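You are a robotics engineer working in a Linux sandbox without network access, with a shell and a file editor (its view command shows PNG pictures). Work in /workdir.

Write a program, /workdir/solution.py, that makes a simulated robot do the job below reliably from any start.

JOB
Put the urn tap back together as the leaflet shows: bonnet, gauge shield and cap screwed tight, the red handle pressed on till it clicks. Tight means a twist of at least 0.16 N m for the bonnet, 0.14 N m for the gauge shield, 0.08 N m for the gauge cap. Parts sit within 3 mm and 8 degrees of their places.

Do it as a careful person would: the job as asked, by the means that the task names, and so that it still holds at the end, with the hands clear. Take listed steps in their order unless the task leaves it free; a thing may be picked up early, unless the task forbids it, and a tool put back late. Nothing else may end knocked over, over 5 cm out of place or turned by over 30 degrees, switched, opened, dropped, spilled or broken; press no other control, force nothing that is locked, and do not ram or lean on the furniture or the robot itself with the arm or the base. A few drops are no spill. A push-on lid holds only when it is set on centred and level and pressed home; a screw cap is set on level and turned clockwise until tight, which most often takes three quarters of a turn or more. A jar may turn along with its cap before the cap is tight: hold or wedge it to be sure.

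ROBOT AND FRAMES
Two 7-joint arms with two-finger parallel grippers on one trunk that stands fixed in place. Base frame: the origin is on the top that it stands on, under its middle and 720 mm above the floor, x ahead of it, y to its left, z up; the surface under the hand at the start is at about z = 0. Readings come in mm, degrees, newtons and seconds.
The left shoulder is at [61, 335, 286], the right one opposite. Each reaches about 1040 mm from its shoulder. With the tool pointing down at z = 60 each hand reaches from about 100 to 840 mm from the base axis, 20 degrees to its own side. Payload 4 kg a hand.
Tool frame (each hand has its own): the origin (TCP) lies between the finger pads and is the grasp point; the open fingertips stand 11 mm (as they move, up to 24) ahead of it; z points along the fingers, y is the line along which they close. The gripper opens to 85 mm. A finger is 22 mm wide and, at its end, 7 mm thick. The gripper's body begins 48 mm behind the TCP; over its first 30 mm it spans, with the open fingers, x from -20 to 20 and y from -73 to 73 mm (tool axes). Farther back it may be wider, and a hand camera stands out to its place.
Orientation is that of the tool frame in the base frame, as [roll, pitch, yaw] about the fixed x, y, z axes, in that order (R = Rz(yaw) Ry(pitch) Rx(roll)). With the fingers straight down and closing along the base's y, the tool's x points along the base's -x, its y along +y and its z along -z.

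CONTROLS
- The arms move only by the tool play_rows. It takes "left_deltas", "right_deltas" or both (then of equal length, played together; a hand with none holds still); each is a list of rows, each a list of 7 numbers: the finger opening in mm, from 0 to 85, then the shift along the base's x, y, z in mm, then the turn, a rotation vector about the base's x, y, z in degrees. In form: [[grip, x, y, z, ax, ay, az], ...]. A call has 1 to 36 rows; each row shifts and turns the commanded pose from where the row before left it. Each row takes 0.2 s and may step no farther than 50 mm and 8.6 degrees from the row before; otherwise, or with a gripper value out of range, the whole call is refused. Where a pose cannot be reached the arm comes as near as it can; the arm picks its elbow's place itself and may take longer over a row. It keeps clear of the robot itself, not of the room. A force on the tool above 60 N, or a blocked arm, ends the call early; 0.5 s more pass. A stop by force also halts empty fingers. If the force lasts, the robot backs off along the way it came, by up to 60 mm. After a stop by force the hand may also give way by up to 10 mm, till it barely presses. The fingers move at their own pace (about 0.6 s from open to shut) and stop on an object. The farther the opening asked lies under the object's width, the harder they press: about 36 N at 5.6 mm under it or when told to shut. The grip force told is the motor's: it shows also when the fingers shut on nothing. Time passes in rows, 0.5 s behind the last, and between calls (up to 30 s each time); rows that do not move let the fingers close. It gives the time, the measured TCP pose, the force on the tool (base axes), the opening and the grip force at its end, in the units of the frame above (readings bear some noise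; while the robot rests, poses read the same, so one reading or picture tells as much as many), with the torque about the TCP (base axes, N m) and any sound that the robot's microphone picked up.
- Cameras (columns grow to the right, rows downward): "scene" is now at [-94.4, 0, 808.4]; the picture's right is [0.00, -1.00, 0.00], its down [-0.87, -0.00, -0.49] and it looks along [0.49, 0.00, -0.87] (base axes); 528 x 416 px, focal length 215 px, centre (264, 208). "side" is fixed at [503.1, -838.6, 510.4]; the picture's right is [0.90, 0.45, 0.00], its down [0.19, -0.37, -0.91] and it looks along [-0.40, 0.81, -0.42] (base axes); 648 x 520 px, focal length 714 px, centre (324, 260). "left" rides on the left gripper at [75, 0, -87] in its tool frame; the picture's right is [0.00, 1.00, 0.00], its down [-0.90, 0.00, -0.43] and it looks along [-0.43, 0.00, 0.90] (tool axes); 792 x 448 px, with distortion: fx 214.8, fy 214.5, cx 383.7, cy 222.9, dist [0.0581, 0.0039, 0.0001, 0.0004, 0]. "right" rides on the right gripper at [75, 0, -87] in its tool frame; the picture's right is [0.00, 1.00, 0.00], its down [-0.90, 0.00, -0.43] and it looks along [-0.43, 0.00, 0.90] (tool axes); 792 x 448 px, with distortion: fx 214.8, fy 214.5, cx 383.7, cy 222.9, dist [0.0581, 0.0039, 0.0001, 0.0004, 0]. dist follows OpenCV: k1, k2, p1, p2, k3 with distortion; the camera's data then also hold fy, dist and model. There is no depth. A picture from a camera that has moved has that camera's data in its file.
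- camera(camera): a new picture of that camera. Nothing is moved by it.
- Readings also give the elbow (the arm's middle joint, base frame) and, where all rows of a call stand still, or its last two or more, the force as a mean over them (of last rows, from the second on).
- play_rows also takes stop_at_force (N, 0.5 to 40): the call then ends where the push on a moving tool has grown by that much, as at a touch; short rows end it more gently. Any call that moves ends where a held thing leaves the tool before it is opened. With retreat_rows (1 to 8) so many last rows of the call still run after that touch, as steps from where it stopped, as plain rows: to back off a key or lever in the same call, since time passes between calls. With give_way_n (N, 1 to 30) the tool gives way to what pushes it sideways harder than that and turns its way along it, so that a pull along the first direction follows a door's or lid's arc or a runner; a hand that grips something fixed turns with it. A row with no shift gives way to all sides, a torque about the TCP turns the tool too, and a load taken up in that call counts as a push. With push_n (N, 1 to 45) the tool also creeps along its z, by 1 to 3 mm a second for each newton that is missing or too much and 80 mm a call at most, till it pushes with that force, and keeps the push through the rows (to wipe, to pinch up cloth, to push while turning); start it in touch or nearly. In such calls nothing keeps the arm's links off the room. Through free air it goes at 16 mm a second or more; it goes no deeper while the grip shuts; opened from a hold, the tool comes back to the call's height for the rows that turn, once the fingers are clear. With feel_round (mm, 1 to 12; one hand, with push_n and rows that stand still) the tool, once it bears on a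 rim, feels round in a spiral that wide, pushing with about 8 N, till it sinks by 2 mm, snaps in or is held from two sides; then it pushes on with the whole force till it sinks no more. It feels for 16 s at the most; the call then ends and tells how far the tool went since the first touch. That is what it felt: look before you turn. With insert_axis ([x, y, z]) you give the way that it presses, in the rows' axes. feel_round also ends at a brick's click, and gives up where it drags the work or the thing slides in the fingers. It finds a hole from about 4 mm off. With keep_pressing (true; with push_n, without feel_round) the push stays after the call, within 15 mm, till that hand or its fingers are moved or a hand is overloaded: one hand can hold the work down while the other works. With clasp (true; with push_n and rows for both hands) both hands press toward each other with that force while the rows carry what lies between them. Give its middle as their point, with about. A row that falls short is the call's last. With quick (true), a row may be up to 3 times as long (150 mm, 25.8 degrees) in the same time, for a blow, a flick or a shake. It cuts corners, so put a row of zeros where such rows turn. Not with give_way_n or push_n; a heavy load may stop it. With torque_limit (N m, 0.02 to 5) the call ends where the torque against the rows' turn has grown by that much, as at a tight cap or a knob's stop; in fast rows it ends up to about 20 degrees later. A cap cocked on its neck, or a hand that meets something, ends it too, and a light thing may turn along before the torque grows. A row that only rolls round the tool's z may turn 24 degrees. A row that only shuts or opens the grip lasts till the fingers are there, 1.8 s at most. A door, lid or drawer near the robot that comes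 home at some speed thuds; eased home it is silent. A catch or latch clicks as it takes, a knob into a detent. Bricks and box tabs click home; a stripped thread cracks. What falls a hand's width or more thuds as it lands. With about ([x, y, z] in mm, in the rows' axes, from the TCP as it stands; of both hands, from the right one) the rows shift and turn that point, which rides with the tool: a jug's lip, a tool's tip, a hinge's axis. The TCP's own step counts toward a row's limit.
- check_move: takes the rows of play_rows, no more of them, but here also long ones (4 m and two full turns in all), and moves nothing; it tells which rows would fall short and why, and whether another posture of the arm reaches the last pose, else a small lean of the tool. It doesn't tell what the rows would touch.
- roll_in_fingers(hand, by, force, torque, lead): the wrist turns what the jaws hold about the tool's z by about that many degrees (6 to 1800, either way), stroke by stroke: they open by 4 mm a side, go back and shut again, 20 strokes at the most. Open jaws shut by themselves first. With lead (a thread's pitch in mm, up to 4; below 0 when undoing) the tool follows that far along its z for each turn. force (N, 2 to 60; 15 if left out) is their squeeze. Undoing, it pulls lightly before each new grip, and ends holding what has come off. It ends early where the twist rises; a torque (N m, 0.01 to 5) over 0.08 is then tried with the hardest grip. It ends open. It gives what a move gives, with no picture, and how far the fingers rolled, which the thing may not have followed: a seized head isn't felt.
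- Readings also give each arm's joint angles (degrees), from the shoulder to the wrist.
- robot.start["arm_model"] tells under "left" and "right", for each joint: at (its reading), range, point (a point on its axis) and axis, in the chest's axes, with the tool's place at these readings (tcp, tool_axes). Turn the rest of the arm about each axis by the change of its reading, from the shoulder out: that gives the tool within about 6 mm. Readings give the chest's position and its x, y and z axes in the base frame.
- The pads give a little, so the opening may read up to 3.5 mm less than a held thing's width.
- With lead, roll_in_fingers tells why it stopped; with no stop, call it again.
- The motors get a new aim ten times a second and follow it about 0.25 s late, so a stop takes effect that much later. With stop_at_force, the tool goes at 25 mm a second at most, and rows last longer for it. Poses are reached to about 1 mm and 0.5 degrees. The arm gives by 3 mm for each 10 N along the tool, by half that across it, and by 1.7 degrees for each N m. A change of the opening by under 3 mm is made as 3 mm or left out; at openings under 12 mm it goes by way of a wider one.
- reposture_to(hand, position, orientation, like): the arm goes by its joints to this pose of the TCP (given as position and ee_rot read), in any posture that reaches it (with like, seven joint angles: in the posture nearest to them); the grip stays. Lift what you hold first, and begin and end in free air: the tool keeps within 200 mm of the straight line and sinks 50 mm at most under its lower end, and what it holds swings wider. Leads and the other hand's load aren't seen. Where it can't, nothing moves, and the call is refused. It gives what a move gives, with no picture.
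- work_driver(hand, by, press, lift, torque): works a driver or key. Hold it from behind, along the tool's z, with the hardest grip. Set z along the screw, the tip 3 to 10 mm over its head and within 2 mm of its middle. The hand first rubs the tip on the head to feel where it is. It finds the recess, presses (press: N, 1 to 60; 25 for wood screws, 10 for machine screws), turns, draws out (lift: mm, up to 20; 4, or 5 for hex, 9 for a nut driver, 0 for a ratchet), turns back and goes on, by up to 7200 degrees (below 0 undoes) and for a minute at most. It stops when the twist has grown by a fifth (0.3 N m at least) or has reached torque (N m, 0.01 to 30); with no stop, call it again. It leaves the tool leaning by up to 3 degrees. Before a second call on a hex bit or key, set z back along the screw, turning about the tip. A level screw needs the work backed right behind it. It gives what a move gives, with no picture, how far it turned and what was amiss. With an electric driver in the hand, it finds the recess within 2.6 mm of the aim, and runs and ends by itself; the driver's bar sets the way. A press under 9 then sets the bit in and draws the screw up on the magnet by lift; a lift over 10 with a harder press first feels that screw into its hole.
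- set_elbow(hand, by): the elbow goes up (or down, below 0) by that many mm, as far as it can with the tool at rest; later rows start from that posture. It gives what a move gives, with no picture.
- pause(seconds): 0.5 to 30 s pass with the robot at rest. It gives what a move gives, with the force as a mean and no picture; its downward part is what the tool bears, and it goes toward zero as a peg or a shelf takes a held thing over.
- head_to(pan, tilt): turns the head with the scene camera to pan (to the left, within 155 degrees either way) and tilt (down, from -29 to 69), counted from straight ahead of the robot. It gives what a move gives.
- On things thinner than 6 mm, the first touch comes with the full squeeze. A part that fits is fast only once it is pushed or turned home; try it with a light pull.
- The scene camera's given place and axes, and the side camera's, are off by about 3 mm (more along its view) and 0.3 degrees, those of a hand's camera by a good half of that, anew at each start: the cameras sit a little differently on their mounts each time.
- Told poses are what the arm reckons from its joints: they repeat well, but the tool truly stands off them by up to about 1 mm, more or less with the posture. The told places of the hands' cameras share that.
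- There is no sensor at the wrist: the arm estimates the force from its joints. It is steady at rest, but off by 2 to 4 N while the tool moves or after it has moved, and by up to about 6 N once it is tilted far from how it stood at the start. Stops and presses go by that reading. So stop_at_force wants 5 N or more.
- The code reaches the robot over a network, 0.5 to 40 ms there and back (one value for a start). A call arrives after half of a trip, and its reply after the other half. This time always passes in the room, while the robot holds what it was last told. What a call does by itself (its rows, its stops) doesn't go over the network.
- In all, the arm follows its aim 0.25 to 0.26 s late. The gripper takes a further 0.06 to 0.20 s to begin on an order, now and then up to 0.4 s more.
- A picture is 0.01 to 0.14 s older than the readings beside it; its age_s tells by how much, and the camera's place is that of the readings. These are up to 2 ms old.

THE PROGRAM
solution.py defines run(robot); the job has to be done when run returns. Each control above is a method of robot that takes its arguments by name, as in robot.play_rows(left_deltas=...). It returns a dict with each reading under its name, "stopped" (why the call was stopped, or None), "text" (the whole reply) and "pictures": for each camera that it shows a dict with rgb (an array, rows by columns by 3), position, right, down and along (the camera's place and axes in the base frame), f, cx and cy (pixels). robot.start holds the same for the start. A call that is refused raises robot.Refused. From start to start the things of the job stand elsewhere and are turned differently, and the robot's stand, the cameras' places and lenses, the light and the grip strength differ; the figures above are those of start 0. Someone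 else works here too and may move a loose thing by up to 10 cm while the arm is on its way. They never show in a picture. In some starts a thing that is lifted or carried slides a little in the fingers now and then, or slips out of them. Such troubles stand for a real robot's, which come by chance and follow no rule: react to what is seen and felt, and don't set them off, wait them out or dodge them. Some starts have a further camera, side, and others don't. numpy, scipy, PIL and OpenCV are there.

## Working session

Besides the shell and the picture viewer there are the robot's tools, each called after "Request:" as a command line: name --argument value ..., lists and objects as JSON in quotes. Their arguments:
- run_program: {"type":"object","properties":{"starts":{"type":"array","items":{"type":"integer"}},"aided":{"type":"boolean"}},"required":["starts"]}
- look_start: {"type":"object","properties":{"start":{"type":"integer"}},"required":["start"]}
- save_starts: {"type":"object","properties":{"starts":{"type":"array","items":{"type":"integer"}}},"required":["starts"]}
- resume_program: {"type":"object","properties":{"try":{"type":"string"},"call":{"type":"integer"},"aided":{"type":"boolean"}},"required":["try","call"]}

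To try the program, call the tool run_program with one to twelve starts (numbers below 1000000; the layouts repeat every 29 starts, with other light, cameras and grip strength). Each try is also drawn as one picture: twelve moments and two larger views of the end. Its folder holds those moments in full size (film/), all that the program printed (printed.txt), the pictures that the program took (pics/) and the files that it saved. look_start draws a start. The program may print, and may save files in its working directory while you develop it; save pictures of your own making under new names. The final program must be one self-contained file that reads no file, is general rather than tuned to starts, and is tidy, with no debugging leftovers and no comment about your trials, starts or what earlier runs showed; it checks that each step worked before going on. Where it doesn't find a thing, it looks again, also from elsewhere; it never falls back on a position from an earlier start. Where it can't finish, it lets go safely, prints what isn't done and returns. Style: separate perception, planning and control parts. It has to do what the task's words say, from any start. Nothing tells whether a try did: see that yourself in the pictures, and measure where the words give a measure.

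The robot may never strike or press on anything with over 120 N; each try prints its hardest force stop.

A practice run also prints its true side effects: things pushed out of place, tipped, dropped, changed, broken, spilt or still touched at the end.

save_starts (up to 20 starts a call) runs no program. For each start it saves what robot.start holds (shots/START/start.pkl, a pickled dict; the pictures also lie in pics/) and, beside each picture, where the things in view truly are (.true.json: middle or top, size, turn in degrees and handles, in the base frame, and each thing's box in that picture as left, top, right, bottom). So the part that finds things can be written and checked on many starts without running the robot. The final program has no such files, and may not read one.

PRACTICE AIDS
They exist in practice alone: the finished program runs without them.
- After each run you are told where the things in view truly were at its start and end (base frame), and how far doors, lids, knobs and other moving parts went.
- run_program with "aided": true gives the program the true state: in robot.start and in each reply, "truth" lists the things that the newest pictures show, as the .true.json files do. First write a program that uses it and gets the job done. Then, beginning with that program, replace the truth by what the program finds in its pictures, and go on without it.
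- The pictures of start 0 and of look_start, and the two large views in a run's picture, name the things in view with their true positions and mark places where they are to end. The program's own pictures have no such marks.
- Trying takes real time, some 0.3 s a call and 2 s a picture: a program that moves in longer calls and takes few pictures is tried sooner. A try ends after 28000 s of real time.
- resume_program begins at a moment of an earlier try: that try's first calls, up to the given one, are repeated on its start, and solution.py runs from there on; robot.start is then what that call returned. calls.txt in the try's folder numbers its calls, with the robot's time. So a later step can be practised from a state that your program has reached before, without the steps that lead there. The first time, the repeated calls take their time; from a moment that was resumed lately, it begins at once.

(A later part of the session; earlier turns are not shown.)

```bash
cd /workdir && cat src/g_find.py
```

```text
def tilt_of(pose):
    """0 for an upright thing, 90 for one that lies, 180 for one upside down."""
    return 90 * round(angle_between(pose.axis, Z) / 90)


def yaw_of(pose):
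    return bearing(pose.axis if tilt_of(pose) == 90 else pose.R[:, 0])


def postures(kind):
    """The ways in which a thing can rest on the table: its tilt, and whether it is turned end for end."""
    if kind is TAP or kind is BLOCK:
        return [(0, 0)] + [(0, 180)] * (kind is BLOCK)
    return [(0, 0), (90, 0)] + [(90, 180), (180, 0)] * (not kind.two_ended)


def silhouette_colour(kind, pose, views):
    """How well a thing in this pose would have its colour in the pictures."""
    shares = []
    for view in views:
        mask = view.draw(np.zeros_like(view.covered), kind.shape.placed(pose)) > view.covered
        if mask.any():
            shares.append(likeness(view, kind.colour)[mask].mean())
    return np.mean(shares) if shares else 0.0


def footprint_peaks(kind, tilt, views, favour, count=4):
    """Places and yaws where a patch of a thing's colour, as large as its footprint, has bare table round it."""
    def mean_over(mask, values):
        return cv2.filter2D(values, -1, np.float32(mask / mask.sum()), borderType=cv2.BORDER_CONSTANT)

    corners = kind.resting(tilt).apply(kind.shape.corners)
    level = min(kind.level, 0.7 * corners[:, 2].max())
    patch, bare = colour_map(views, kind.colour, level), bare_map(views, 0.6 * level)
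    outline = cv2.convexHull(np.float32(corners[:, :2]))[:, 0]
    reach = int(np.hypot(*outline.T).max() / CELL) + 8
    responses, yaws = [], [0] if kind.round and tilt != 90 else np.arange(0, 360 if kind is TAP else 180, 10)
    for yaw in yaws:
        inside = np.zeros((2 * reach + 1,) * 2, np.uint8)
        cells = outline @ turn(Z, yaw)[:2, :2].T / CELL + reach
        cv2.fillConvexPoly(inside, np.int32(cells[:, ::-1] * 8), 1, shift=3)
        near, far = (cv2.dilate(inside, np.ones((n, n))) for n in (7, 13))
        contrast = mean_over(inside, patch) - mean_over(near - inside, patch)
        responses.append(contrast * (0.1 + mean_over(far - near, bare) ** 2))
    response, which, peaks = favour * np.max(responses, 0), np.argmax(responses, 0), []
    least = max(0.04, 0.3 * response.max())
    while len(peaks) < count and response.max() > least:
        cell = np.unravel_index(response.argmax(), response.shape)
        peaks.append((GROUND[cell], yaws[which[cell]], response[cell]))
        response[level_distance(GROUND, GROUND[cell]) < min(reach * CELL, 60)] = 0
    return peaks


def nearest_views(views, points, count=3):
    """The nearest views that show a fair share of some points."""
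    seeing = [view for view in views if view.shows(points).mean() > 0.4]
    return sorted(seeing, key=lambda view: np.linalg.norm(view.pose.p - points.mean(0)))[:count]


def settle(kind, guess, views, reach, turns):
    """Fit a thing that rests on the table, from a guess that may be off by reach and turned by up to turns."""
    middle = guess.apply(kind.middle)
    views = nearest_views(views, guess.apply(kind.shape.corners))
    if not views:
        return Match(guess)
    if kind.round and tilt_of(guess) != 90:
        turns = 0.0
    pixel = np.linalg.norm(views[0].pose.p - middle) / views[0].focal[0]
    guesses = [guess.turned(turn(Z, yaw), middle) for yaw in np.linspace(-turns, turns, 2 * int(0.8 * turns ** 0.5) + 1)]
    guess = shift_search(kind.shape, guesses, views, level_shifts(reach, max(pixel, reach / 10)))
    match = fit(kind.shape, guess, views, (3, 3, 0.5, 0, 0, min(turns, 5)), kind.middle, reaches=(2, 1.5, 1.2, 1.2))
    match.colour = silhouette_colour(kind, match.pose, views)
    return match


def candidates(kind, views, favour):
    """Matches for a thing anywhere on the table; favour is a map of how likely each place is."""
    matches, peaks = [], {}
    for tilt, flip in postures(kind):
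        if tilt not in peaks:
            peaks[tilt] = footprint_peaks(kind, tilt, views, favour)
        for place, yaw, response in peaks[tilt]:
            matches.append(settle(kind, kind.resting(tilt, place, yaw + flip), views, 8, 8 if kind.long else 30))
            matches[-1].footprint = response * (0.7 if tilt and not kind.long else 1)
    return [match for match in matches if match.convincing]


def close_match(kind, believed, views):
    """The best match near a believed pose, in whichever posture the thing may have been mistaken for that."""
    lies, matches = tilt_of(believed) == 90, []
    for tilt, flip in postures(kind):
        if (tilt == 90) == lies or not kind.long:
            guess = kind.resting(tilt, believed.apply(kind.middle), yaw_of(believed) + flip)
            matches.append(settle(kind, guess, views, 10, (8 if lies else 30) if kind.long else 90))
            matches[-1].score += 0.03 * (angle_between(guess.axis, believed.axis) < 30)
    return max(matches, key=lambda match: match.score * (match.colour + 0.1) ** 0.5)


ROOM_CELL, ROOM_MOST = 2 * CELL, 60.0


def clutter_heights(views, occupied):
    """A map of how high unknown things may stand.

    Navy plates are stands with a post on them; large pale things are leaflets, which slope up and away.
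    """
    def patches(colour, least, size):
        mask = ndimage.binary_closing(occupied & (colour_map(views, colour, 0) > least), np.ones((5, 5)))
        return ndimage.binary_opening(ndimage.binary_fill_holes(mask), np.ones((size, size)))

    occupied = ndimage.binary_opening(ndimage.binary_fill_holes(occupied), np.ones((4, 4)))
    leaflets = ndimage.binary_dilation(patches("white", 0.3, 36), iterations=8) & occupied
    slopes = np.minimum(10 + 1.4 * CELL * np.cumsum(leaflets, 0), 280) * leaflets
    return np.max([45 * occupied, 180 * patches("navy", 0.15, 24), slopes], axis=0)


class Scene:
    """What is believed to stand where."""

    def __init__(self, feet):
        self.fixed = [(MAST, at())] + [(ARM_FOOT, Pose(foot)) for foot in feet]
        self.tap = self.block = None
        self.free = self.clutter = None  # a map of the free mat, and a grid of distances from unknown things
        self.loose, self.fitted = {}, {}  # poses of the parts that are not yet in the tap, and of those that are
        self.ruled_out = []  # parts, each with a place where a close look showed something else

    def assembly(self, but=None):
        """Shapes and poses of the tap and of what is in it."""
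        parts = [(PARTS[name].shape, pose) for name, pose in self.fitted.items() if name != but]
        return [(TAP.shape, self.tap)] + parts if self.tap else []

    def things(self, but=None):
        """Shapes and poses of all that is known."""
        parts = [(PARTS[name].shape, pose) for name, pose in self.loose.items() if name != but]
        return self.fixed + self.assembly(but) + parts + [(BLOCK.shape, self.block)] * bool(self.block)

    def apart(self, views, but=None):
        """The views, less what the known things stand in front of."""
        hulls = [hull for shape, pose in self.things(but) for hull in shape.placed(pose)]
        return [view.cover(hulls) for view in views]

    def in_tap(self, shape, pose, but=None):
        """A shape less the edges that the tap and its parts hide when it has this pose."""
        for other, place in self.assembly(but):
            if other is not shape:
                shape = shape.behind(other, pose.inverse() @ place)
        return shape

    def room(self, points, but=None):
        """How far points are from the nearest thing, up to ROOM_MOST."""
        cells = np.moveaxis((points - GROUND[0, 0]) / ROOM_CELL, -1, 0)
        room = np.minimum(ndimage.map_coordinates(self.clutter, cells, order=1, mode="nearest"), ROOM_MOST)
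        for shape, pose in self.things(but):
            corners = pose.apply(shape.corners)
            near = ((points > corners.min(0) - ROOM_MOST) & (points < corners.max(0) + ROOM_MOST)).all(-1)
            if near.any():
                room[near] = np.minimum(room[near], shape.distance(pose.local(points[near])))
        return room

    def survey(self, views):
        """Find anew, in pictures of the whole table, all that is loose on it."""
        self.loose, self.block = {}, None
        self.tap = self.tap or self.search(TAP, views, 250 * X)
        if not self.tap:
            return
        self.block = self.search(BLOCK, views, self.tap.p)
        if "tube" not in self.fitted and (pose := self.tube_in_block(views)):
            self.loose["tube"] = pose
        for name in PARTS:
            if name not in self.fitted and name not in self.loose:
                self.find(name, views, self.tap.p)
        views = self.apart(views)
        bare = bare_map(views, 0) * (colour_map(views, "white", 0) < 0.8)
        self.free = (bare == 1) & (colour_map(views, "mat", 0) > 0.2)
        heights = ndimage.maximum_filter(clutter_heights(views, bare == 0), 2)[::2, ::2, None]
        self.clutter = (ndimage.distance_transform_edt(np.arange(0, 345, ROOM_CELL) >= heights) - 1) * ROOM_CELL

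    def search(self, kind, views, near):
        """The likeliest pose of a thing on the table, or None."""
        def merit(match):
            place = match.pose.apply(kind.middle)
            doubts = sum(other is kind and level_distance(place, there) < 20 for other, there in self.ruled_out)
            return match.score * match.colour * match.footprint * 0.3 ** doubts

        matches = candidates(kind, self.apart(views), 1 / (1 + (level_distance(GROUND, near) / 520) ** 4))
        return max(matches, key=merit).pose if matches else None

    def find(self, name, views, near):
        """Search the pictures for a part."""
        pose = name == "tube" and self.tube_in_block(views) or self.search(PARTS[name], views, near)
        if pose:
            self.loose[name] = pose

    def tube_in_block(self, views):
        """The tube's pose if it stands in the draining block, else None."""
        if not self.block:
            return None
        guess = self.block @ TUBE_IN_BLOCK
        shape = PARTS["tube"].shape.only(lambda points, eye: points[:, 2] > 40)
        match = fit(shape, guess, nearest_views(views, guess.apply([[0, 0, 90]])), (0.6, 0.6, 0.3, 0.5, 0.5, 0), reaches=(2, 1.5, 1.2))
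        return match.pose if match.score > 0.08 else None

    def sight(self, name, views):
        """Correct a loose part's pose from close pictures; forget it if the last of them does not show it."""
        kind, believed, newest = PARTS[name], self.loose.pop(name), views[-1:]
        if name == "tube" and self.block and level_distance(believed.p, self.block.p) < 30 and not tilt_of(believed):
            block, self.block = self.block, None
            match = settle(BLOCK, block, self.apart(newest), 6, 4)
            if match.convincing:
                self.block = fit(BLOCK.shape, match.pose, self.apart(views), (2, 2, 1, 0, 0, 2)).pose
            else:
                self.block = self.search(BLOCK, newest, block.p)
            self.find(name, views, believed.p)
        elif not nearest_views(self.apart(newest), believed.apply(kind.shape.corners)):
            self.loose[name] = believed
        elif (match := close_match(kind, believed, self.apart(newest))).convincing:
            self.loose[name] = match.pose
            if len(views) > 1 and match.pose.gap(believed)[0] < 4:
                spread = (2, 2, 1, 0, 0, 3 * (tilt_of(believed) == 90 or not kind.round))
                self.loose[name] = fit(kind.shape, believed, self.apart(views, name), spread, kind.middle).pose
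        else:
            self.rule_out(name, believed)
            self.find(name, newest, believed.p)

    def rule_out(self, name, pose):
        """Note that what was taken for a part did not turn out to be it."""
        self.ruled_out.append((PARTS[name], pose.apply(PARTS[name].middle)))

    def match_in_tap(self, name, guess, views):
        """The pose of a part on its way into the tap, which may sit higher than guessed; None if it is not seen."""
        kind, shape = PARTS[name], self.in_tap(PARTS[name].shape, guess, name)
        shifts = np.vstack([level_shifts(min(3 + z / 2, 7), 1) + z * Z for z in range(-2, 18)])
        match = fit(shape, shift_search(shape, [guess], views, shifts), views, (1, 1, 1.5, 2, 2, 4 * (not kind.round)),
                    kind.middle, reaches=(2, 1.5, 1.2))
        match.colour = silhouette_colour(kind, match.pose, views)
        self.dbg = match
        faint = kind.colour in ("metal", "glass")
        seen = match.score > (0.45 if kind.long else 0.3) and match.colour > 0.12 if faint else match.convincing
        return match.pose if seen else None

    def sight_fitted(self, step, views):
        """Note where a part is that may be in the tap; tells whether it sits in its place. The last view looks straight down."""
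        name, home = step.part, self.tap @ at(step.x, 0, step.home)
        self.loose.pop(name, None)
        if step.sunk:
            face = home.apply(ring_samples(PARTS[name].width / 2 - 2, PARTS[name].height, 1)[0])
            lit, shaded = (sampled(views[-1], colour, face)[0].mean() > 0.6 for colour in (PARTS[name].colour, "rust"))
            pose = self.match_in_tap(name, home.at_height(step.rests - 4), views) if lit else home if shaded else None
        else:
            pose = self.match_in_tap(name, home, views)
        if pose and pose.p[2] < home.p[2] + step.slack and level_distance(pose.p, home.p) < 6:
            self.fitted[name] = home
        elif pose:
            self.loose[name] = pose
        return name in self.fitted

    def sight_target(self, step, views):
        """Where a part's underside has to be as it first meets something, and where as it comes to rest."""
        shape = self.in_tap(TAP.shape, self.tap)
        guess = shift_search(shape, [Pose(self.tap.p * LEVEL, turn(Z, yaw_of(self.tap)))], views, level_shifts(4, 0.8))
        self.tap = tap = fit(shape, guess, views, (2, 2, 1.5, 0.15, 0.15, 1), [step.x, 0, 60], reaches=(2, 1.5, 1.2)).pose
        rim = shape.only(lambda points, eye: (level_distance(points, step.x * X) < 16) & (points[:, 2] > 50))
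        tap = fit(rim, tap, views, (0.7, 0.7, 0.3, 0, 0, 0), reaches=(1.5, 1.2)).pose
        meets, rests = tap.apply([[step.x, 0, step.meets], [step.x, 0, step.rests]])
        if step.over and PARTS[step.over].colour != "glass":
            kind, guess = PARTS[step.over], tap @ at(step.x, 0, step_of(step.over).home)
            top = self.in_tap(kind.shape, guess, step.over).only(lambda points, eye: points[:, 2] > kind.height - 12)
            guess = shift_search(top, [guess], views, level_shifts(1.5 + kind.height / 12, 0.5))
            place = fit(top, guess, views, (1, 1, 0.4, 0, 0, 0), reaches=(1.5, 1.2, 1.2)).pose.p
            meets = place * LEVEL + meets[2] * Z
        return meets, rests if step.centred else meets * LEVEL + rests[2] * Z

    def sight_load(self, load, view, tool, opening):
        """Correct the pose of a part in the fingers if a picture clearly shows it elsewhere; tells whether it does."""
        held, kind, view = load.pose, load.kind, view.seen_from(tool)
        shape = self.in_tap(kind.shape, tool @ held).finer()
        if kind.soft:
            shape = shape.only(lambda points, eye: abs(held.apply(points)[:, 1]) < 0.3 * opening)
        pads, axes = fingertips(opening) * Z, np.column_stack([np.cross(Y, held.axis), Y, held.axis])

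        def best(guesses, shifts, slack):
            if not kind.round:
                guesses = [guess.turned(turn(guess.axis, angle)) for guess in guesses for angle in range(-16, 17, 8)]
            guess = shift_search(shape, guesses, [view], shifts)
            return fit(shape, guess, [view], (0.4, 0.3, slack, 0.3, 1.5 * slack, 4 * (not kind.round)), guess.local(pads), axes,
                       reaches=(2, 1.5, 1.2))

        there = best([held], np.zeros((1, 3)), 0.5)
        moved = best([held.turned(turn(Y, angle), pads) for angle in (range(-12, 13, 3) if kind.long else [0])],
                     np.outer(np.arange(-16, 16.1, 0.5), -tool.R[2]), 1.0)
        self.dbg = there, moved
        slid = moved.score > there.score + 0.2 and moved.evidence > 1.5 * there.evidence and moved.score > 0.5
        if slid:
            load.pose = moved.pose
        return slid
```

```bash
cd /workdir && cat src/h_kin.py src/i_plan.py
```

```text
# ======================================================================================
# Planning
# ======================================================================================


class ArmModel:
    """Kinematics of one seven-joint arm, for many postures at a time."""

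    def __init__(self, description, chest):
        self.reference = np.array(description["at"], float)
        self.low, self.high = np.array(description["range"], float).T
        self.points = chest.apply(description["point"])
        self.axes = unit(np.array(description["axis"], float) @ chest.R.T)
        self.tool = chest @ Pose(np.array(description["tcp"], float),
                                 Rotation.from_matrix(np.array(description["tool_axes"]).T).as_matrix())
        points, axes, _, _ = (a[0] for a in self.forward(np.zeros((1, 7))))
        self.foot = points[0] * [1, 1, 0]
        self.shoulder = np.array([*points[0, :2], points[1, 2]])
        self.upper, self.fore = points[3, 2] - points[1, 2], points[5, 2] - points[3, 2]
        self.stretched = self.forward(np.zeros((1, 7)))[3][0]
        self.hand = self.forward(np.zeros((1, 7)))[2][0, 2] - points[5, 2]
        self.signs, self.side = np.sign(axes[:, 1] + axes[:, 2]), np.sign(self.foot[1])

    def forward(self, q):
        """Joint places, joint axes, tool places and tool axes of postures q (n by 7)."""
        q = np.radians(np.atleast_2d(q) - self.reference)
        R, p = np.broadcast_to(np.eye(3), (len(q), 3, 3)), np.zeros((len(q), 3))
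        points, axes = [], []
        for j in range(7):
            points.append(R @ self.points[j] + p)
            axes.append(R @ self.axes[j])
            K = np.cross(np.eye(3), self.axes[j])
            R = R @ (np.eye(3) + np.sin(q[:, j, None, None]) * K + (1 - np.cos(q[:, j, None, None])) * (K @ K))
            p = points[-1] - R @ self.points[j]
        return np.stack(points, 1), np.stack(axes, 1), R @ self.tool.p + p, R @ self.tool.R

    def links(self, q):
        """Convex pieces that enclose the upper arm and the forearm."""
        joints = self.forward(q)[0][0]
        ball = 55 * unit(np.array([corner for corner in product((-1, 0, 1), repeat=3) if any(corner)]))
        places = np.vstack([np.linspace(self.shoulder, joints[3], 5), np.linspace(joints[3], joints[5], 5)])
        return [np.vstack([a + ball, b + ball]) for a, b in zip(places, places[1:])]

    def follow(self, q, p, R, rounds=4):
        """Postures near q that put the tool at places p with axes R, and whether they do."""
        q, lever = np.array(np.atleast_2d(q), float), 200.0
        for n in range(rounds + 1):
            points, axes, at, has = self.forward(q)
            spin = Rotation.from_matrix(R @ has.transpose(0, 2, 1)).as_rotvec()
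            error = np.hstack([p - at, lever * spin])
            if n == rounds:
                return q, np.linalg.norm(error, axis=1) < 1.5
            J = np.concatenate([np.cross(axes, at[:, None] - points), lever * axes], 2)
            weights = np.linalg.solve(J.transpose(0, 2, 1) @ J + 25.0 * np.eye(6), error[..., None])
            q += np.degrees((J @ weights)[..., 0])

    def solve(self, p, R):
        """Postures for tool places p and axes R, with the elbow at its highest, and whether they reach them."""
        wrist = p - self.hand * R[:, :, 2] - self.shoulder
        span = np.linalg.norm(wrist, axis=1, keepdims=True)
        ahead = unit(wrist)
        outward = np.cross(ahead, unit(np.cross(Z, ahead)))
        along = np.clip((self.upper ** 2 - self.fore ** 2 + span ** 2) / (2 * span), -self.upper, self.upper)
        upper = unit(ahead * along + outward * np.sqrt(np.maximum(self.upper ** 2 - along ** 2, 1.0)))
        fore = unit(wrist - upper * self.upper)
        q, frame = np.zeros((len(p), 7)), np.broadcast_to(np.eye(3), R.shape)
        for j, link in ((0, upper), (2, fore), (4, R[:, :, 2])):
            v = np.einsum("nji,nj->ni", frame, link)
            q[:, j], q[:, j + 1] = np.arctan2(v[:, 1], v[:, 0]), np.arccos(np.clip(v[:, 2], -1, 1))
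            frame = frame @ Rotation.from_euler("ZY", q[:, j:j + 2]).as_matrix()
        rest = frame.transpose(0, 2, 1) @ R @ self.stretched.T
        q[:, 6] = np.arctan2(rest[:, 1, 0], rest[:, 0, 0])
        q, reached = self.follow(np.degrees(q) * self.signs, p, R)
        return wrap(q), reached

    def polar(self, pose, twist_near=0.0):
        """A tool pose as the arm has it: the wrist's bearing and distance, the tool's height, lean (two) and twist."""
        wrist = pose.p - self.hand * pose.axis - self.foot
        R = turn(Z, -bearing(wrist)) @ pose.R
        lean = Rotation.from_matrix(swing(-Z, R[:, 2]))
        twist = twist_near + wrap(bearing(lean.inv().apply(R[:, 0])) - twist_near)
        return np.array([bearing(wrist), np.hypot(*wrist[:2]), pose.p[2], *lean.as_rotvec(degrees=True)[:2], twist])

    def unpolar(self, polar):
        way, distance, height, *lean, twist = polar
        R = turn(Z, way) @ Rotation.from_rotvec([*lean, 0], degrees=True).as_matrix() @ tool_down(twist)
        return Pose((self.foot + distance * heading(way) + self.hand * R[:, 2]) * [1, 1, 0] + height * Z, R)

    def arc(self, start, end, twist_near=0.0):
        """Poses from start to end that go round the arm's foot and do not wind up the wrist."""
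        a, b = self.polar(start, twist_near), self.polar(end)
        n = int(np.ceil(max(abs(b - a) / [15, 150, 150, 20, 20, 30]) + 1e-6))
        return [self.unpolar(a + (b - a) * k / n) for k in range(1, n + 1)]

    def station(self, way, distance, height, twist):
        """A pose with the fingers straight down; way and twist count outward, to the arm's own side."""
        return self.unpolar([self.side * way, distance, height, 0, 0, self.side * twist])

    def strain(self, poses):
        """How awkward each of some tool poses is for the arm; infinite where it is out of reach."""
        q, reached = self.solve(np.array([pose.p for pose in poses]), np.array([pose.R for pose in poses]))
        way, distance, twist = np.array([self.polar(pose) for pose in poses])[:, [0, 1, 5]].T
        fine = reached & (abs(q[:, 1::2]) < self.high[1::2] - 4).all(1) & (abs(twist) < 165) & (abs(self.side * way - 10) < 145)
        return np.where(fine, (twist / 110) ** 2 + (twist / 150) ** 12 + (way / 120) ** 12 + ((distance - 420) / 260) ** 2, np.inf)


PARK = (55, 420, 330, 0)  # stations of an arm: bearing, distance from its foot, height, twist
SURVEYS = ((PARK, (12, 270, 300, -12), (-35, 330, 300, 35), (-66, 260, 300, 50)),
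           ((100, 280, 300, -80), (30, 260, 300, -90), (-20, 260, 300, 90), (-50, 380, 300, 0), (-82, 260, 300, 90)))
STAND_OFF, HOVER, LEAST_ROOM, TRAVEL_ROOM, TRAVEL_HEIGHT = 45.0, 28.0, 3.0, 20.0, 60.0
SHOULDER_ROOM, UNDER_SHOULDER = 210.0, 170.0  # the tool keeps this far from the other arm's foot, or this low
EASY = 4.5  # the cost up to which a plan is as good as any


@dataclass
class Plan:
    """Tool poses for one hand to go through, with its fingers at some opening."""
    hand: str
    poses: list
    cost: float
    opening: float = 0.0
    part: Pose = None  # where the part is taken to be
    direct: bool = False  # its grip is the one that the tap needs


def ranked(plans):
    return sorted((plan for plan in plans if plan.cost < np.inf), key=lambda plan: plan.cost)


def filled(poses, shift=15.0, spin=6.0):
    """The same way in steps of at most this shift and spin."""
    dense = [poses[0]]
    for a, b in zip(poses, poses[1:]):
        distance, angle = a.gap(b)
        dense += [a.toward(b, share) for share in np.linspace(0, 1, int(max(distance / shift, angle / spin) - 0.01) + 2)[1:]]
    return dense


@dataclass(frozen=True)
class Grip:
    """A way to take a part that has some pose."""
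    kind: Kind
    part: Pose
    yaw: float  # where the camera is
    lean: float = 0.0  # of the fingers, that way
    roll: float = 0.0  # of the fingers, to the side
    waist: float = 0.0  # where on the part; none for a grip from straight above, as the tap needs it

    @property
    def opening(self):
        return (self.kind.girth(self.waist) if self.waist else self.kind.width) + (9 if self.roll else 14)

    @property
    def tool(self):
        kind, part, rolled = self.kind, self.part, turn(heading(self.yaw), self.roll)
        R = rolled @ tool_down(self.yaw) @ turn(Y, self.lean)
        if not self.waist:
            return Pose(part.apply(kind.grip * Z) - R[:, 2] * fingertips(kind.width), R)
        if tilt_of(part) == 90:
            least = (2 * PAD_HALF * np.cos(np.radians(self.lean)) + 2.5) * (R[:, 2] @ part.axis < -0.5)
            middle = part.apply(min(max(self.waist, least), kind.height) * Z)
            depth = middle[2] - 1.8 - abs(rolled[2, :2]).max() * (self.opening / 2 + 8)
            corner = middle - depth / rolled[2, 2] * rolled[:, 2]
        else:
            foot = min(part.p[2], part.apply(kind.height * Z)[2])
            corner = part.apply(kind.middle) * LEVEL - 3 * np.sign(self.lean) * heading(self.yaw)
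            corner += (foot + max(self.waist - 10, 1.8)) * Z
        return Pose(corner - R @ [-PAD_HALF * np.sign(self.lean), 0, fingertips(kind.girth(self.waist))], R)

    @property
    def cost(self):
        """Of a grip that is less sure, or after which the part cannot be stood up."""
        if not self.waist:
            return 0.0
        upright = not tilt_of(self.part.turned(righting(self.tool, self.part, self.kind.dip)))
        return (3 + abs(abs(self.lean) - 51 * (upright and tilt_of(self.part) > 0)) / 25 + 0.5 * (self.lean < 0)
                + 5 * (not upright) + 2 * bool(self.roll) + 2 * (self.waist != self.kind.waists[0]))


def top_grips(kind, part):
    """Grips on an upright part from straight above."""
    yaws = np.arange(0, 360, 15) if kind.round else yaw_of(part) + np.array([0, 180])
    return [Grip(kind, part, yaw) for yaw in yaws if not tilt_of(part)]


def side_grips(kind, part):
    """Grips that only serve to move a part or to stand it up."""
    if tilt_of(part) != 90:
        return [Grip(kind, part, yaw, lean, 0, kind.waists[0]) for yaw in range(0, 360, 15) for lean in range(-59, 72, 10)]
    ends = [part] + [part.turned(turn(part.R[:, 0], 180), part.apply(kind.middle))] * kind.two_ended
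    choices = product(ends, yaw_of(part) + np.array([0, 180]), range(-60, 71, 10), (-14, 0, 14), kind.waists)
    return [grip for grip in (Grip(kind, *choice) for choice in choices)
            if not grip.roll or grip.part.apply(grip.waist * Z)[2] > 10]


def righting(tool, part, dip):
    """The rotation that brings a held part into its next resting posture: one nearer to upright if the grip allows."""
    tilt, fingers = tilt_of(part), tool.axis * LEVEL
    leaning = np.linalg.norm(fingers) > 0.55
    if tilt == 0 or tilt == 90 and fingers @ part.axis < -0.55:
        return swing(part.axis, Z)
    if tilt == 180 and not leaning:
        return swing(part.axis, -Z)
    along = unit(part.axis * LEVEL if tilt == 90 else -fingers)
    return swing(part.axis, along - np.tan(np.radians(dip)) * Z)


class Planner:
    """Proposes ways for the hands, the best first. It moves nothing."""

    def __init__(self, scene, models):
        self.scene, self.models = scene, models

    def clearances(self, poses, points, but=None):
        """For each tool pose, how near points in the tool's frame come to anything; below 0 if into the table."""
        placed = np.array([pose.apply(points) for pose in poses])
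        return np.where(placed[..., 2].min(1) > -0.5, self.scene.room(placed, but).min(1), -1)

    def crowding(self, poses, points, but=None):
        """The cost of coming near things; infinite if too near."""
        room = self.clearances(poses, points, but).min()
        return np.inf if room < LEAST_ROOM else 8 / room

    def other_foot(self, hand):
        return next(model.foot for other, model in self.models.items() if other != hand)

    def strain(self, hand, poses):
        """The cost of the most awkward pose, and of coming near the other arm; infinite if one is out of reach."""
        nearest = min(level_distance(pose.backed(by).p, self.other_foot(hand)) for pose in poses for by in (40, 150, 300))
        return self.models[hand].strain(poses).max() + (150 / nearest) ** 4

    def climbs(self, hand, pose, height):
        """Ways from a pose to a height: near the other arm one that slants away from its shoulder, and the straight one."""
        away, top = (pose.p - self.other_foot(hand)) * LEVEL, pose.at_height(height)
        lacking = SHOULDER_ROOM - np.linalg.norm(away)
        slanting = [pose.at_height(max(pose.p[2], UNDER_SHOULDER)), top.shifted(lacking * unit(away))]
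        return [slanting] * bool(lacking > 0 and height > UNDER_SHOULDER) + [[top]]

    def routes(self, hand, start, twist, goal, points, lowest):
        """Clear ways from start to goal, each in three legs: up, round the arm's foot, and up or down."""
        first, last = self.clearances([start, goal], points) - 1
        far = level_distance(start.p, goal.p) > 100
        for height in np.arange(max(start.p[2], lowest * far), max(start.p[2] + 1, 460), 25):
            for up, down in product(self.climbs(hand, start, height), self.climbs(hand, goal, height)):
                arc = self.models[hand].arc(up[-1], down[-1], twist)
                across = filled([up[-1], *arc])
                places = np.array([pose.p for pose in across])
                needed = np.minimum(first + 0.15 * level_distance(places, start.p), last + 0.15 * level_distance(places, goal.p))
                if (min(pose.apply(points)[:, 2].min() for pose in across) > TRAVEL_HEIGHT * far
                        and (self.clearances(across, points) > np.minimum(needed, TRAVEL_ROOM)).all()
                        and self.clearances(filled([start, *up]), points).min() > min(first, 6)
                        and self.clearances(filled([goal, *down]), points).min() > min(last, 6)):
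                    yield [up, arc, [*down[:-1], goal]]

    def overhead(self, tool, points, room):
        """The lowest pose beside and above a tool's pose that has the camera where the tool was, or None."""
        for up in (0, 30, 60, 90):
            look = tool.shifted(up * Z - CAMERA_OFFSET * unit(tool.R[:, 0] * LEVEL))
            if self.clearances(filled([look, tool.shifted(up * Z)]), points).min() > room:
                return look
        return None

    def takes(self, name, grips, hands):
        """Plans to take a part: a pose to look at it from, two to come near it, the grip, and two to lift it."""
        plans = []
        for grip in grips:
            tool, points = grip.tool, hand_points(grip.opening)
            lifted = tool.shifted((20 if grip.part.p[2] > 3 and not tilt_of(grip.part) else 4) * Z)
            near, out = tool.backed(STAND_OFF), lifted.backed(STAND_OFF)
            cost = self.crowding([tool, lifted, *filled([tool.backed(8), near, out])], points, name)
            if cost == np.inf or grip.kind.shape.distance(grip.part.local(tool.apply(points))).min() < 0:
                continue
            look = tool.backed(100) if grip.waist else self.overhead(tool.backed(60), points, 6)
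            between = look and (look if grip.waist else near.at_height(look.p[2]))
            if look and self.crowding(filled([between, near]), points, name) < 2:
                plans += [Plan(hand, [look, between, near, tool, lifted, out], cost + grip.cost + self.strain(hand, [look, tool]),
                               grip.opening, grip.part, not grip.waist) for hand in hands]
        return ranked(plans)

    def fetches(self, name, inserters):
        """Plans to take a loose part: for the tap if that is easy, else also to put it down better."""
        kind, part = PARTS[name], self.scene.loose[name]
        direct = self.takes(name, top_grips(kind, part), inserters)
        yield from (plan for plan in direct if plan.cost < EASY)
        yield from ranked([plan for plan in direct if plan.cost >= EASY] + self.takes(name, side_grips(kind, part), HANDS))

    def spots(self, hands, near):
        """Free places on the table from which one of these hands easily takes a part, the best first."""
        spots = GROUND[::12, ::12][ndimage.uniform_filter(np.float32(self.scene.free), 25, mode="constant")[::12, ::12] > 0.93]
        spots = spots[level_distance(spots, self.scene.tap.p) < 330]
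        room = np.min([self.scene.room(spots + z * Z) for z in (10, 50, 100)], axis=0)
        reach = np.min([abs(level_distance(spots, self.models[hand].foot) - 440) for hand in hands], axis=0)
        feet = np.min([level_distance(spots, pose.p) for _, pose in self.scene.fixed], axis=0)
        cost = level_distance(spots, near) / 300 + (reach / 170) ** 4 + (150 / feet) ** 4 + (ROOM_MOST - room) / 10
        return spots[room > 35][np.argsort(cost[room > 35])]

    def set_downs(self, hand, tool, load, opening, inserters):
        """Plans to put a held part where it is better taken again: a pose above, the one to let go at, one to leave by."""
        kind, empty, loaded = load.kind, hand_points(opening + 12), hand_points(opening, load)
        tool = tool.turned(righting(tool, tool @ load.pose, kind.dip))
        for spot in islice(self.spots(inserters, tool.p), 0, 60, 2):
            plans = []
            for yaw in range(0, 360, 30):
                down = tool.turned(turn(Z, yaw))
                lowest = min((down @ load.pose).apply(kind.shape.corners)[:, 2].min(), down.apply(empty)[:, 2].min() - 1)
                down = down.shifted(spot - (down @ load.pose).apply(kind.middle) * LEVEL - lowest * Z)
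                poses = [down.shifted(35 * Z), down, down.backed(STAND_OFF + 10)]
                cost = self.strain(hand, poses)
                if cost < np.inf:
                    cost += self.crowding(poses[:1], loaded) + self.crowding(poses, empty)
                    part = down @ load.pose
                    plans.append(Plan(hand, poses, cost, opening + 12, kind.resting(tilt_of(part), spot, yaw_of(part))))
            for plan in ranked(plans)[:4]:
                if plan.cost < EASY and self.promising(load.name, plan.part, inserters):
                    yield plan

    def promising(self, name, part, inserters):
        """Whether a part in this pose can be taken in a grip that gets it on."""
        if not tilt_of(part):
            return any(plan.cost < EASY for plan in self.takes(name, top_grips(PARTS[name], part), inserters))
        grips = [grip for grip in side_grips(PARTS[name], part) if grip.cost < (EASY if tilt_of(part) == 90 else 9)]
        return any(self.takes(name, [grip], HANDS) for grip in grips)

    def insertions(self, step, hand, load=None):
        """Plans to bring a part into the tap: a pose to look down on its place, two above it, and the lowest."""
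        kind, tap = PARTS[step.part], self.scene.tap
        load = load or Load(step.part, Grip(kind, at(), 0).tool.inverse())
        empty, loaded = hand_points(kind.width + 12), hand_points(kind.width, load)
        plans = []
        for yaw in yaw_of(tap) + np.arange(0, 360, 15 if kind.round else 180):
            R = swing(tool_down(yaw) @ load.pose.axis, Z) @ tool_down(yaw)
            hover, lowest = (Pose(tap.apply([step.x, 0, z]) - R @ load.pose.p, R) for z in (step.clears + HOVER, step.rests))
            look = self.overhead(hover, loaded, 12)
            if look:
                room = self.clearances([lowest.backed(by) for by in (4, 20, 45)], empty, step.over).min()
                cost = self.strain(hand, [look, lowest]) + (2 / room if room > 2 else np.inf) + (look.p[2] - hover.p[2]) / 90
                plans.append(Plan(hand, [look, hover.at_height(look.p[2]), hover, lowest], cost, kind.width + 12))
        return ranked(plans)

    def extractions(self, step, part, hands):
        """Plans to take a part out of the tap again: a pose beside its place, two above the part, and the grip."""
        off = part.p - self.scene.tap.apply([step.x, 0, step.rests])
        for plan in ranked(plan for hand in hands for plan in self.insertions(step, hand)):
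            look, *above, lowest = plan.poses
            yield Plan(plan.hand, [look, *(pose.shifted(off * LEVEL) for pose in above),
                                   lowest.shifted(off * LEVEL + max(off[2], 1) * Z)], plan.cost, plan.opening)

    def inspections(self, step):
        """Plans to look at a part's place from aside, and then from straight above."""
        return ranked(Plan(hand, plan.poses[2::-1], plan.cost, plan.opening)
                      for hand in HANDS for plan in self.insertions(step, hand))
```

```bash
cd /workdir && cat src/m_arm.py src/p_job.py
```

```text
# ======================================================================================
# Control
# ======================================================================================

ROW_TURN, ROWS_A_CALL = 8.4, 36
FAST, CAREFUL, SLOW, GENTLE = 30.0, 15.0, 3.0, 1.0  # mm a row
TOUCH = 6.0  # N
LINED_UP = 0.35


def after_row(pose, row):
    return pose.shifted(row[1:4]).turned(Rotation.from_rotvec(row[4:], degrees=True).as_matrix())


class Body:
    """The robot with its newest readings."""

    def __init__(self, robot):
        self.robot, self.readings = robot, robot.start
        chest = Pose(np.array(robot.start["chest position"], float),
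                     Rotation.from_matrix(np.array(robot.start["chest axes"], float).T).as_matrix())
        self.arms = {hand: Arm(self, hand, ArmModel(robot.start["arm_model"][hand], chest)) for hand in HANDS}

    def call(self, control, **arguments):
        try:
            self.readings = getattr(self.robot, control)(**arguments)
        except self.robot.Refused as refusal:
            raise Trouble(f"{control} was refused: {refusal}") from refusal
        return self.readings


class Arm:
    """One arm with its gripper and camera."""

    def __init__(self, body, hand, model):
        self.body, self.hand, self.model, self.load = body, hand, model, None
        self.aim, self.asked_opening = self.pose, min(self.opening, 85.0)
        self.mount = camera_mount(body.robot.start["pictures"][hand], self.pose)

    def reading(self, name):
        return np.array(self.body.readings[f"{self.hand}_{name}"], float)

    @property
    def pose(self):
        return Pose(self.reading("position"), Rotation.from_euler("xyz", self.reading("ee_rot"), True).as_matrix())

    @property
    def opening(self):
        return float(self.reading("width"))

    @property
    def holds(self):
        """Whether there is something between the fingers."""
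        return self.reading("grasp_force") > 0.7 and self.opening > 3

    @property
    def joints(self):
        return self.reading("joint angles")

    @property
    def twist(self):
        """Roughly how far the wrist is wound."""
        return -self.model.side * self.joints[6]

    def picture(self):
        """The hand camera's view, less what the fingers and the arms stand in front of."""
        tool = self.pose
        hulls = [tool.apply(block.corners) for block in finger_blocks(self.opening)]
        hulls += [hull for arm in self.body.arms.values() for hull in arm.model.links(arm.joints)]
        return View(self.body.robot.camera(camera=self.hand)["pictures"][self.hand], tool @ self.mount).cover(hulls)

    def rows(self, poses):
        """Rows that lead the commanded pose to one pose each; the robot takes them in tenths."""
        rows, aim = [], self.aim
        for pose in poses:
            step = [*(pose.p - aim.p), *Rotation.from_matrix(pose.R @ aim.R.T).as_rotvec(degrees=True)]
            rows.append([self.asked_opening, *np.round(step, 1).tolist()])
            aim = after_row(aim, rows[-1])
        return rows

    def steps(self, poses, shift, spin=ROW_TURN):
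        return filled([self.aim, *poses], shift, spin)[1:]

    def reaches(self, poses):
        """Whether the robot says that it can take the tool through these poses."""
        try:
            reply = self.body.robot.check_move(**{f"{self.hand}_deltas": self.rows(self.steps(poses, 4000, 90))})
        except self.body.robot.Refused:
            return False
        return "every row is in reach" in reply["text"]

    def play(self, poses, **options):
        """Lead the tool through poses, one a row; tells why it was stopped, if so."""
        false_alarms = 0
        while poses:
            rows = self.rows(poses[:ROWS_A_CALL])
            reply = self.body.call("play_rows", **{f"{self.hand}_deltas": rows}, **options)
            stopped = reply["stopped"] or ("short by" in reply["text"] and "a pose is out of reach")
            self.aim = self.pose if stopped else reduce(after_row, rows, self.aim)
            if self.load and not self.holds:
                self.load = None
                raise Trouble("it has slipped out of the fingers")
            if not stopped:
                poses = poses[ROWS_A_CALL:]
            elif "left the tool" in stopped and false_alarms < 3:  # a soft part has given a little
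                false_alarms += 1
                poses = self.steps(poses[np.argmin([sum(self.aim.gap(pose)) for pose in poses]):], FAST + 1)
            else:
                return stopped
        return None

    def move(self, *poses, shift=CAREFUL, rest=0):
        """Go through poses in free air."""
        for steps in (self.steps(poses, shift) + [poses[-1]] * rest, [poses[-1]] * 5):
            if stopped := self.play(steps):
                raise Trouble(stopped)
            distance, angle = self.pose.gap(poses[-1])
            if distance < 3 and angle < 2:
                return
        self.creep(self.pose.p - self.aim.p)
        raise Trouble("the hand is held back on its way")

    def creep(self, by, shift=SLOW):
        """Shift the tool slowly; tells whether it got there without touching anything."""
        return not self.play(self.steps([self.aim.shifted(by)], shift), stop_at_force=TOUCH)

    def line_up(self, goal, point):
        """Bring a point of the tool down to a place, so that it keeps its line when it goes on down.

        A joint that reverses jumps a little, so the last steps have to be straight ones.
        """
        for _ in range(4):
            self.move(self.aim.shifted(goal + 9 * Z - self.pose.apply(point)), shift=2 * SLOW)
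            straight = 0
            for height in np.arange(7.5, -1, -1.5):
                off = goal + height * Z - self.pose.apply(point)
                straight = (straight + 1) * (np.linalg.norm(off * LEVEL) < LINED_UP)
                if not self.creep(off * (Z if straight else Z + 0.6 * LEVEL)):
                    return False
            if straight and level_distance(goal, self.pose.apply(point)) < 1.3 * LINED_UP:
                break
        return True

    def set_opening(self, opening):
        self.asked_opening = float(min(opening, 85.0))
        self.play([self.aim])

    def let_go(self, opening):
        self.load = None
        self.set_opening(opening)

    def feel_in(self):
        """Push lightly and feel round till the load sinks into its place."""
        self.play([self.aim] * 3, push_n=10, feel_round=3)
        self.aim = self.pose

    def press_till_click(self):
        """Press down, harder step by step, and ease off again; tells whether a click was heard."""
        for _ in range(18):
            stopped = self.play([self.aim.shifted(-depth * Z) for depth in (0.8, 1.5, 1.5, 1.5)])
            clicked = any(word in str(self.body.readings.get("heard", "")) for word in ("snap", "click"))
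            if clicked or stopped or self.reading("wrist_force")[2] > 50:
                break
        self.play(self.steps([self.aim.at_height(self.pose.p[2])], SLOW))
        return clicked

    def roll(self, degrees, torque):
        """Turn what is between the fingers along a thread; tells whether that torque was reached, and after what turn."""
        self.load = None
        reply = self.body.call("roll_in_fingers", hand=self.hand, by=degrees, force=30, torque=torque, lead=2)
        self.aim, self.asked_opening = self.pose, self.opening
        return "torque" in (reply["stopped"] or ""), abs(reply.get("fingers rolled", degrees))

    def usual_posture(self, pose):
        return self.model.solve(pose.p[None], pose.R[None])[0][0]

    def reposture(self, pose):
        """Go by the joints to a pose, and into the usual posture for it."""
        self.body.call("reposture_to", hand=self.hand, position=pose.p.tolist(), like=self.usual_posture(pose).tolist(),
                       orientation=Rotation.from_matrix(pose.R).as_euler("xyz", degrees=True).tolist())
        self.aim = self.pose


# ======================================================================================
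# The job
# ======================================================================================

TRIES_A_STEP, MOVES_A_FETCH, AIMS_A_GRIP, PLANS_A_CHOICE, ROUTES_A_PLAN = 10, 7, 3, 60, 2
ABOVE_THE_TAP = 205.0
NUDGES = ((0, 0), (0, 0), (0.8, 0), (0, 0), (-0.8, 0), (0, 0.8), (0, 0), (0, -0.8))  # of the aim, along the tool's x and y


class Assembler:
    """Carries out the leaflet's steps, with one arm at work and the other parked."""

    def __init__(self, robot):
        self.arms = Body(robot).arms
        self.scene = Scene([arm.model.foot for arm in self.arms.values()])
        self.planner = Planner(self.scene, {hand: arm.model for hand, arm in self.arms.items()})
        self.arm = None  # the one that is not parked

    # ---- getting about

    def routes(self, arm, goal):
        return self.planner.routes(arm.hand, arm.aim, arm.twist, goal, hand_points(arm.opening, arm.load),
                                   lowest=0 if arm.load else ABOVE_THE_TAP + 25)

    @staticmethod
    def follow(arm, legs):
        for leg, shift in zip(legs, (CAREFUL, FAST, CAREFUL)):
            if max(arm.aim.gap(leg[-1])) > 0.5:
                arm.move(*leg, shift=shift, rest=int(leg is legs[-1] or max(leg[-1].gap(legs[-1][-1])) < 0.5))

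    def park(self, arm):
        """Take an arm out of the way, high and to its own side."""
        goal = arm.model.station(*PARK)
        climbs = self.planner.climbs(arm.hand, arm.aim, max(arm.aim.p[2], goal.p[2] + 40))
        ways = chain(islice(self.routes(arm, goal), 0, 15, 2) if self.scene.clutter is not None else (),
                     ([up, arm.model.arc(up[-1], goal, arm.twist), [goal]] for up in climbs))
        if legs := next((legs for legs in ways if arm.reaches(sum(legs, []))), None):
            self.follow(arm, legs)
        else:
            arm.move(*climbs[0])
            arm.reposture(goal.at_height(arm.aim.p[2]))
        if abs(arm.joints - arm.usual_posture(arm.aim)).max() > 30:
            arm.reposture(arm.aim)
        self.arm = None

    def begin(self, plans):
        """Go to the first pose of the first plan that an arm can carry out, and return that plan, or None."""
        for plan in islice(plans, PLANS_A_CHOICE):
            arm = self.arms[plan.hand]
            if self.arm not in (None, arm):
                self.park(self.arm)
            if not arm.load and abs(arm.opening - plan.opening) > 3:
                arm.set_opening(plan.opening)
            for legs in islice(self.routes(arm, plan.poses[0]), ROUTES_A_PLAN):
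                if arm.reaches(sum(legs, []) + plan.poses[1:]):
                    self.arm = arm
                    self.follow(arm, legs)
                    return plan
        return None

    # ---- looking

    def survey(self, name):
        """Look over the whole table, from further places too if the part or the tap is not seen."""
        if self.arm:
            self.park(self.arm)
        views = []
        for stations in SURVEYS:
            for arm in self.arms.values():
                self.arm = arm
                arm.set_opening(85)
                for station in stations:
                    way = arm.model.arc(arm.aim, arm.model.station(*station), arm.twist)
                    if arm.reaches(way):
                        arm.move(*way, shift=FAST, rest=1)
                        views.append(arm.picture())
                self.park(arm)
            self.scene.survey(views)
            if name in self.scene.loose:
                return
        raise Trouble("it is not to be seen" if self.scene.tap else "the tap is not to be seen")

    def loaded_picture(self):
        """Take a picture, make sure in it that the held part has not slid, and return what else it shows."""
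        arm, view = self.arm, self.arm.picture()
        if self.scene.sight_load(arm.load, view, arm.pose, arm.opening):
            raise Trouble("it has slid in the fingers")
        return view.cover(arm.load.kind.shape.placed(arm.pose @ arm.load.pose))

    # ---- handling parts

    def grasp(self, name, part, grip):
        """Go slowly to the grip, close the fingers on a part that has this pose, and return the load."""
        arm, kind, opening = self.arm, PARTS[name], self.arm.opening
        if not arm.creep(grip.p - arm.aim.p) and arm.pose.gap(grip)[0] > 2.5:
            raise Trouble("the fingers met something on their way to it")
        arm.set_opening(kind.squeeze)
        self.scene.loose.pop(name, None)
        if not (arm.holds and kind.width - 5 < arm.opening < opening - 5):
            raise Trouble("the fingers did not close on it")
        held = arm.pose.inverse() @ part
        held = held.turned(swing(held.axis, held.axis * [1, 0, 1]))
        return Load(name, Pose(held.p * [1, 0, 1], held.R))

    def take(self, name, plan):
        """Look twice at a part and take it as planned; tells whether it was still where the plan has it."""
        arm, views = self.arm, []
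        part = self.scene.loose[name] = plan.part
        for poses in ([], plan.poses[1:3]):
            if poses:
                arm.move(*(part @ plan.part.inverse() @ pose for pose in poses), rest=1)
            views.append(arm.picture())
            self.scene.sight(name, views)
            part = self.scene.loose.get(name)
            if not part or part.gap(plan.part)[0] > 4 or angle_between(part.axis, plan.part.axis) > 5:
                return False
        near, grip, lifted, out = (part @ plan.part.inverse() @ pose for pose in plan.poses[2:])
        arm.move(near)
        arm.load = self.grasp(name, part, grip)
        arm.move(lifted, shift=2 * SLOW)
        arm.move(out, rest=1)
        return True

    def take_back(self, step, inserters):
        """Take a part that is not right in the tap, and lift it out."""
        part = self.scene.loose.pop(step.part)
        plan = self.begin(self.planner.extractions(step, part, inserters))
        if not plan:
            raise Trouble("no hand can get at it")
        arm = self.arm
        arm.move(*plan.poses[1:3])
        load = self.grasp(step.part, part, plan.poses[3])
        if step.torque:
            arm.roll(-1500, torque=1)
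            arm.set_opening(load.kind.squeeze)
        arm.load = load
        arm.move(arm.aim.shifted(10 * Z), shift=SLOW)
        self.rise(step)

    def set_down(self, inserters):
        """Put the held part on a free spot, upright if the grip allows."""
        arm, load = self.arm, self.arm.load
        self.scene.sight_load(load, arm.picture(), arm.pose, arm.opening)
        plan = self.begin(self.planner.set_downs(arm.hand, arm.aim, load, arm.opening, inserters))
        if not plan:
            raise Trouble("there is no place to put it down")
        planned = load.pose
        self.scene.sight_load(load, arm.picture(), arm.pose, arm.opening)
        down = plan.poses[1] @ planned @ load.pose.inverse()
        down = down.shifted(max(1 - down.apply(hand_points(arm.opening))[:, 2].min(), 0) * Z)
        arm.move(down.shifted(20 * Z))
        arm.creep(-20.3 * Z)
        arm.let_go(plan.opening)
        self.scene.loose[load.name] = plan.part
        arm.move(arm.aim.backed(STAND_OFF + 10), shift=3 * SLOW)

    def fetch(self, step, inserters):
        """Get a part into a hand that reaches the tap, upright and held from straight above."""
        if step.part in self.scene.loose and self.scene.loose[step.part].p[2] > 50:
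            self.take_back(step, inserters)
            return
        for _ in range(MOVES_A_FETCH):
            if step.part not in self.scene.loose:
                self.survey(step.part)
            plan = self.begin(self.planner.fetches(step.part, inserters))
            if not plan:
                del self.scene.loose[step.part]
                raise Trouble("no hand can get at it")
            if self.take(step.part, plan):
                if plan.direct:
                    return
                self.set_down(inserters)
        if step.part in self.scene.loose:
            self.scene.rule_out(step.part, self.scene.loose.pop(step.part))
        raise Trouble("it could not be got into a good grip")

    def lower(self, step, plan, nudge):
        """Sight the held part's place and lower the part until it rests there; tells whether it went in."""
        arm = self.arm
        views = [self.loaded_picture()]
        arm.move(*plan.poses[1:3], rest=1)
        views.append(self.loaded_picture())
        meets, rests = self.scene.sight_target(step, views)
        meets, underside = meets + arm.aim.R @ [*nudge, 0], arm.load.pose.p

        def height():
            return arm.pose.apply(underside)[2]

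        def sink(by, shift=SLOW):
            goal = height() + by[2]
            for _ in range(2):
                if arm.creep(by * LEVEL + (goal - height()) * Z, shift) or height() < rests[2] + 1.2:
                    return True
                if not step.torque:
                    break
                arm.feel_in()
                by = 0 * by
            return height() < goal + 1.2

        arm.move(arm.aim.shifted((meets - arm.pose.apply(underside)) * LEVEL))
        lowest = rests[2] - 2 * bool(step.torque)
        entered = arm.line_up(meets + 2.5 * Z, underside) and sink(max(lowest - height(), -6.5) * Z, GENTLE)
        if entered and step.centred:
            entered = sink(rests + (step.centred - step.rests) * Z - arm.pose.apply(underside))
        if entered and height() > rests[2] + 1.2:
            sink((lowest - height()) * Z)
        self.scene.sight_load(arm.load, arm.picture(), arm.pose, arm.opening)
        return arm.pose.apply(arm.load.pose.p)[2] < rests[2] + 2.5

    def insert(self, step, nudges):
        """Bring the held part into its place, with a slightly different aim after each miss."""
        arm = self.arm
        for nudge in islice(nudges, AIMS_A_GRIP):
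            plan = self.begin(self.planner.insertions(step, arm.hand, arm.load))
            if not plan:
                raise Trouble("the hand does not reach its place")
            if self.lower(step, plan, nudge):
                return
            arm.move(arm.aim.at_height(plan.poses[2].p[2]), shift=2 * SLOW)
        raise Trouble("it does not go in")

    def screw_tight(self, step):
        """Screw the part down till the twist is reached, and again to be sure that it no longer gives."""
        arm = self.arm
        for _ in range(6):
            tight, turned = arm.roll(400, step.torque)
            if tight and turned < 20:
                return
        raise Trouble("it does not get tight")

    def rise(self, step):
        """Draw the hand straight up, till it and its load are clear of the tap and of the part that was put in."""
        arm, kind = self.arm, PARTS[step.part]
        top = self.scene.tap.p[2] + max(step.clears, (step.home + kind.height) * (not arm.load))
        lowest = arm.aim.apply(hand_points(arm.opening, arm.load))[:, 2].min()
        arm.move(arm.aim.shifted(max(top + 15 - lowest, 0) * Z), shift=3 * SLOW)

    def inspect(self, step):
        """Look at a part's place, from another side too if need be; tells whether the part sits there."""
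        plans = self.planner.inspections(step)
        if arm := self.arm:
            plans.sort(key=lambda plan: (plan.hand != arm.hand, sum(arm.aim.gap(plan.poses[0]))))
        for first in (0, len(plans) // 3 + 1):
            if plan := self.begin(plans[first:]):
                views = [self.arm.picture()]
                self.arm.move(*plan.poses[1:], rest=1)
                if self.scene.sight_fitted(step, views + [self.arm.picture()]):
                    return True
        return False

    def inserters(self, step):
        """The hands that reach a part's place."""
        return [hand for hand in HANDS if self.planner.insertions(step, hand)] or list(HANDS)

    def assemble(self, step, nudges):
        """One try at one step of the leaflet."""
        if not self.scene.tap:
            self.survey(step.part)
        self.fetch(step, self.inserters(step))
        self.insert(step, nudges)
        if step.torque:
            self.screw_tight(step)
        elif step.clicks and not self.arm.press_till_click():
            raise Trouble("it does not click")
        else:
            self.arm.let_go(self.arm.opening + 10)
        self.rise(step)
        if not self.inspect(step):
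            raise Trouble("it does not sit in its place")

    def get_clear(self, step):
        """After trouble, take the hand away from what it was at, and put down what it still holds."""
        arm = self.arm
        if not arm or not self.scene.tap:
            return
        if not arm.load:
            arm.set_opening(max(arm.opening, PARTS[step.part].width + 12))
        if level_distance(arm.aim.p, self.scene.tap.apply(step.x * X)) < 25:
            self.rise(step)
        elif arm.aim.p[2] < 100:
            arm.move(arm.aim.backed(STAND_OFF))
        if arm.load:
            self.set_down(self.inserters(step))

    def recover(self, step):
        """After trouble, get clear and look for a lost part in the tap; tells whether the step is done all the same."""
        self.get_clear(step)
        if not self.scene.tap or step.part in self.scene.loose or not self.inspect(step):
            return False
        if step.torque or step.clicks:  # nothing shows that it is fast, so it is put on anew
            self.scene.loose[step.part] = self.scene.fitted.pop(step.part)
        return step.part in self.scene.fitted

    def carry_out(self, step):
        """Try a step until it is done; tells whether it is."""
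        nudges = cycle(NUDGES)
        for tries in range(TRIES_A_STEP):
            try:
                if not (tries and self.recover(step)):
                    self.assemble(step, nudges)
                return True
            except Trouble as trouble:
                print(f"{PARTS[step.part].label}: {trouble}")
        return False

    def withdraw(self, step):
        """Leave the hand empty and out of the way."""
        with suppress(Trouble):
            self.get_clear(step)
        with suppress(Trouble):
            if self.arm and self.arm.load:
                self.arm.creep(-self.arm.aim.p[2] * Z)
                self.arm.let_go(self.arm.opening + 12)
            if self.arm:
                self.park(self.arm)

    def run(self):
        for arm in self.arms.values():
            with suppress(Trouble):
                self.park(arm)
        left = list(STEPS)
        while left and self.carry_out(left[0]):
            del left[0]
        self.withdraw(left[0] if left else STEPS[-1])
        if left:
            print("Not done:", ", ".join(PARTS[step.part].label for step in left))


def run(robot):
    Assembler(robot).run()
```

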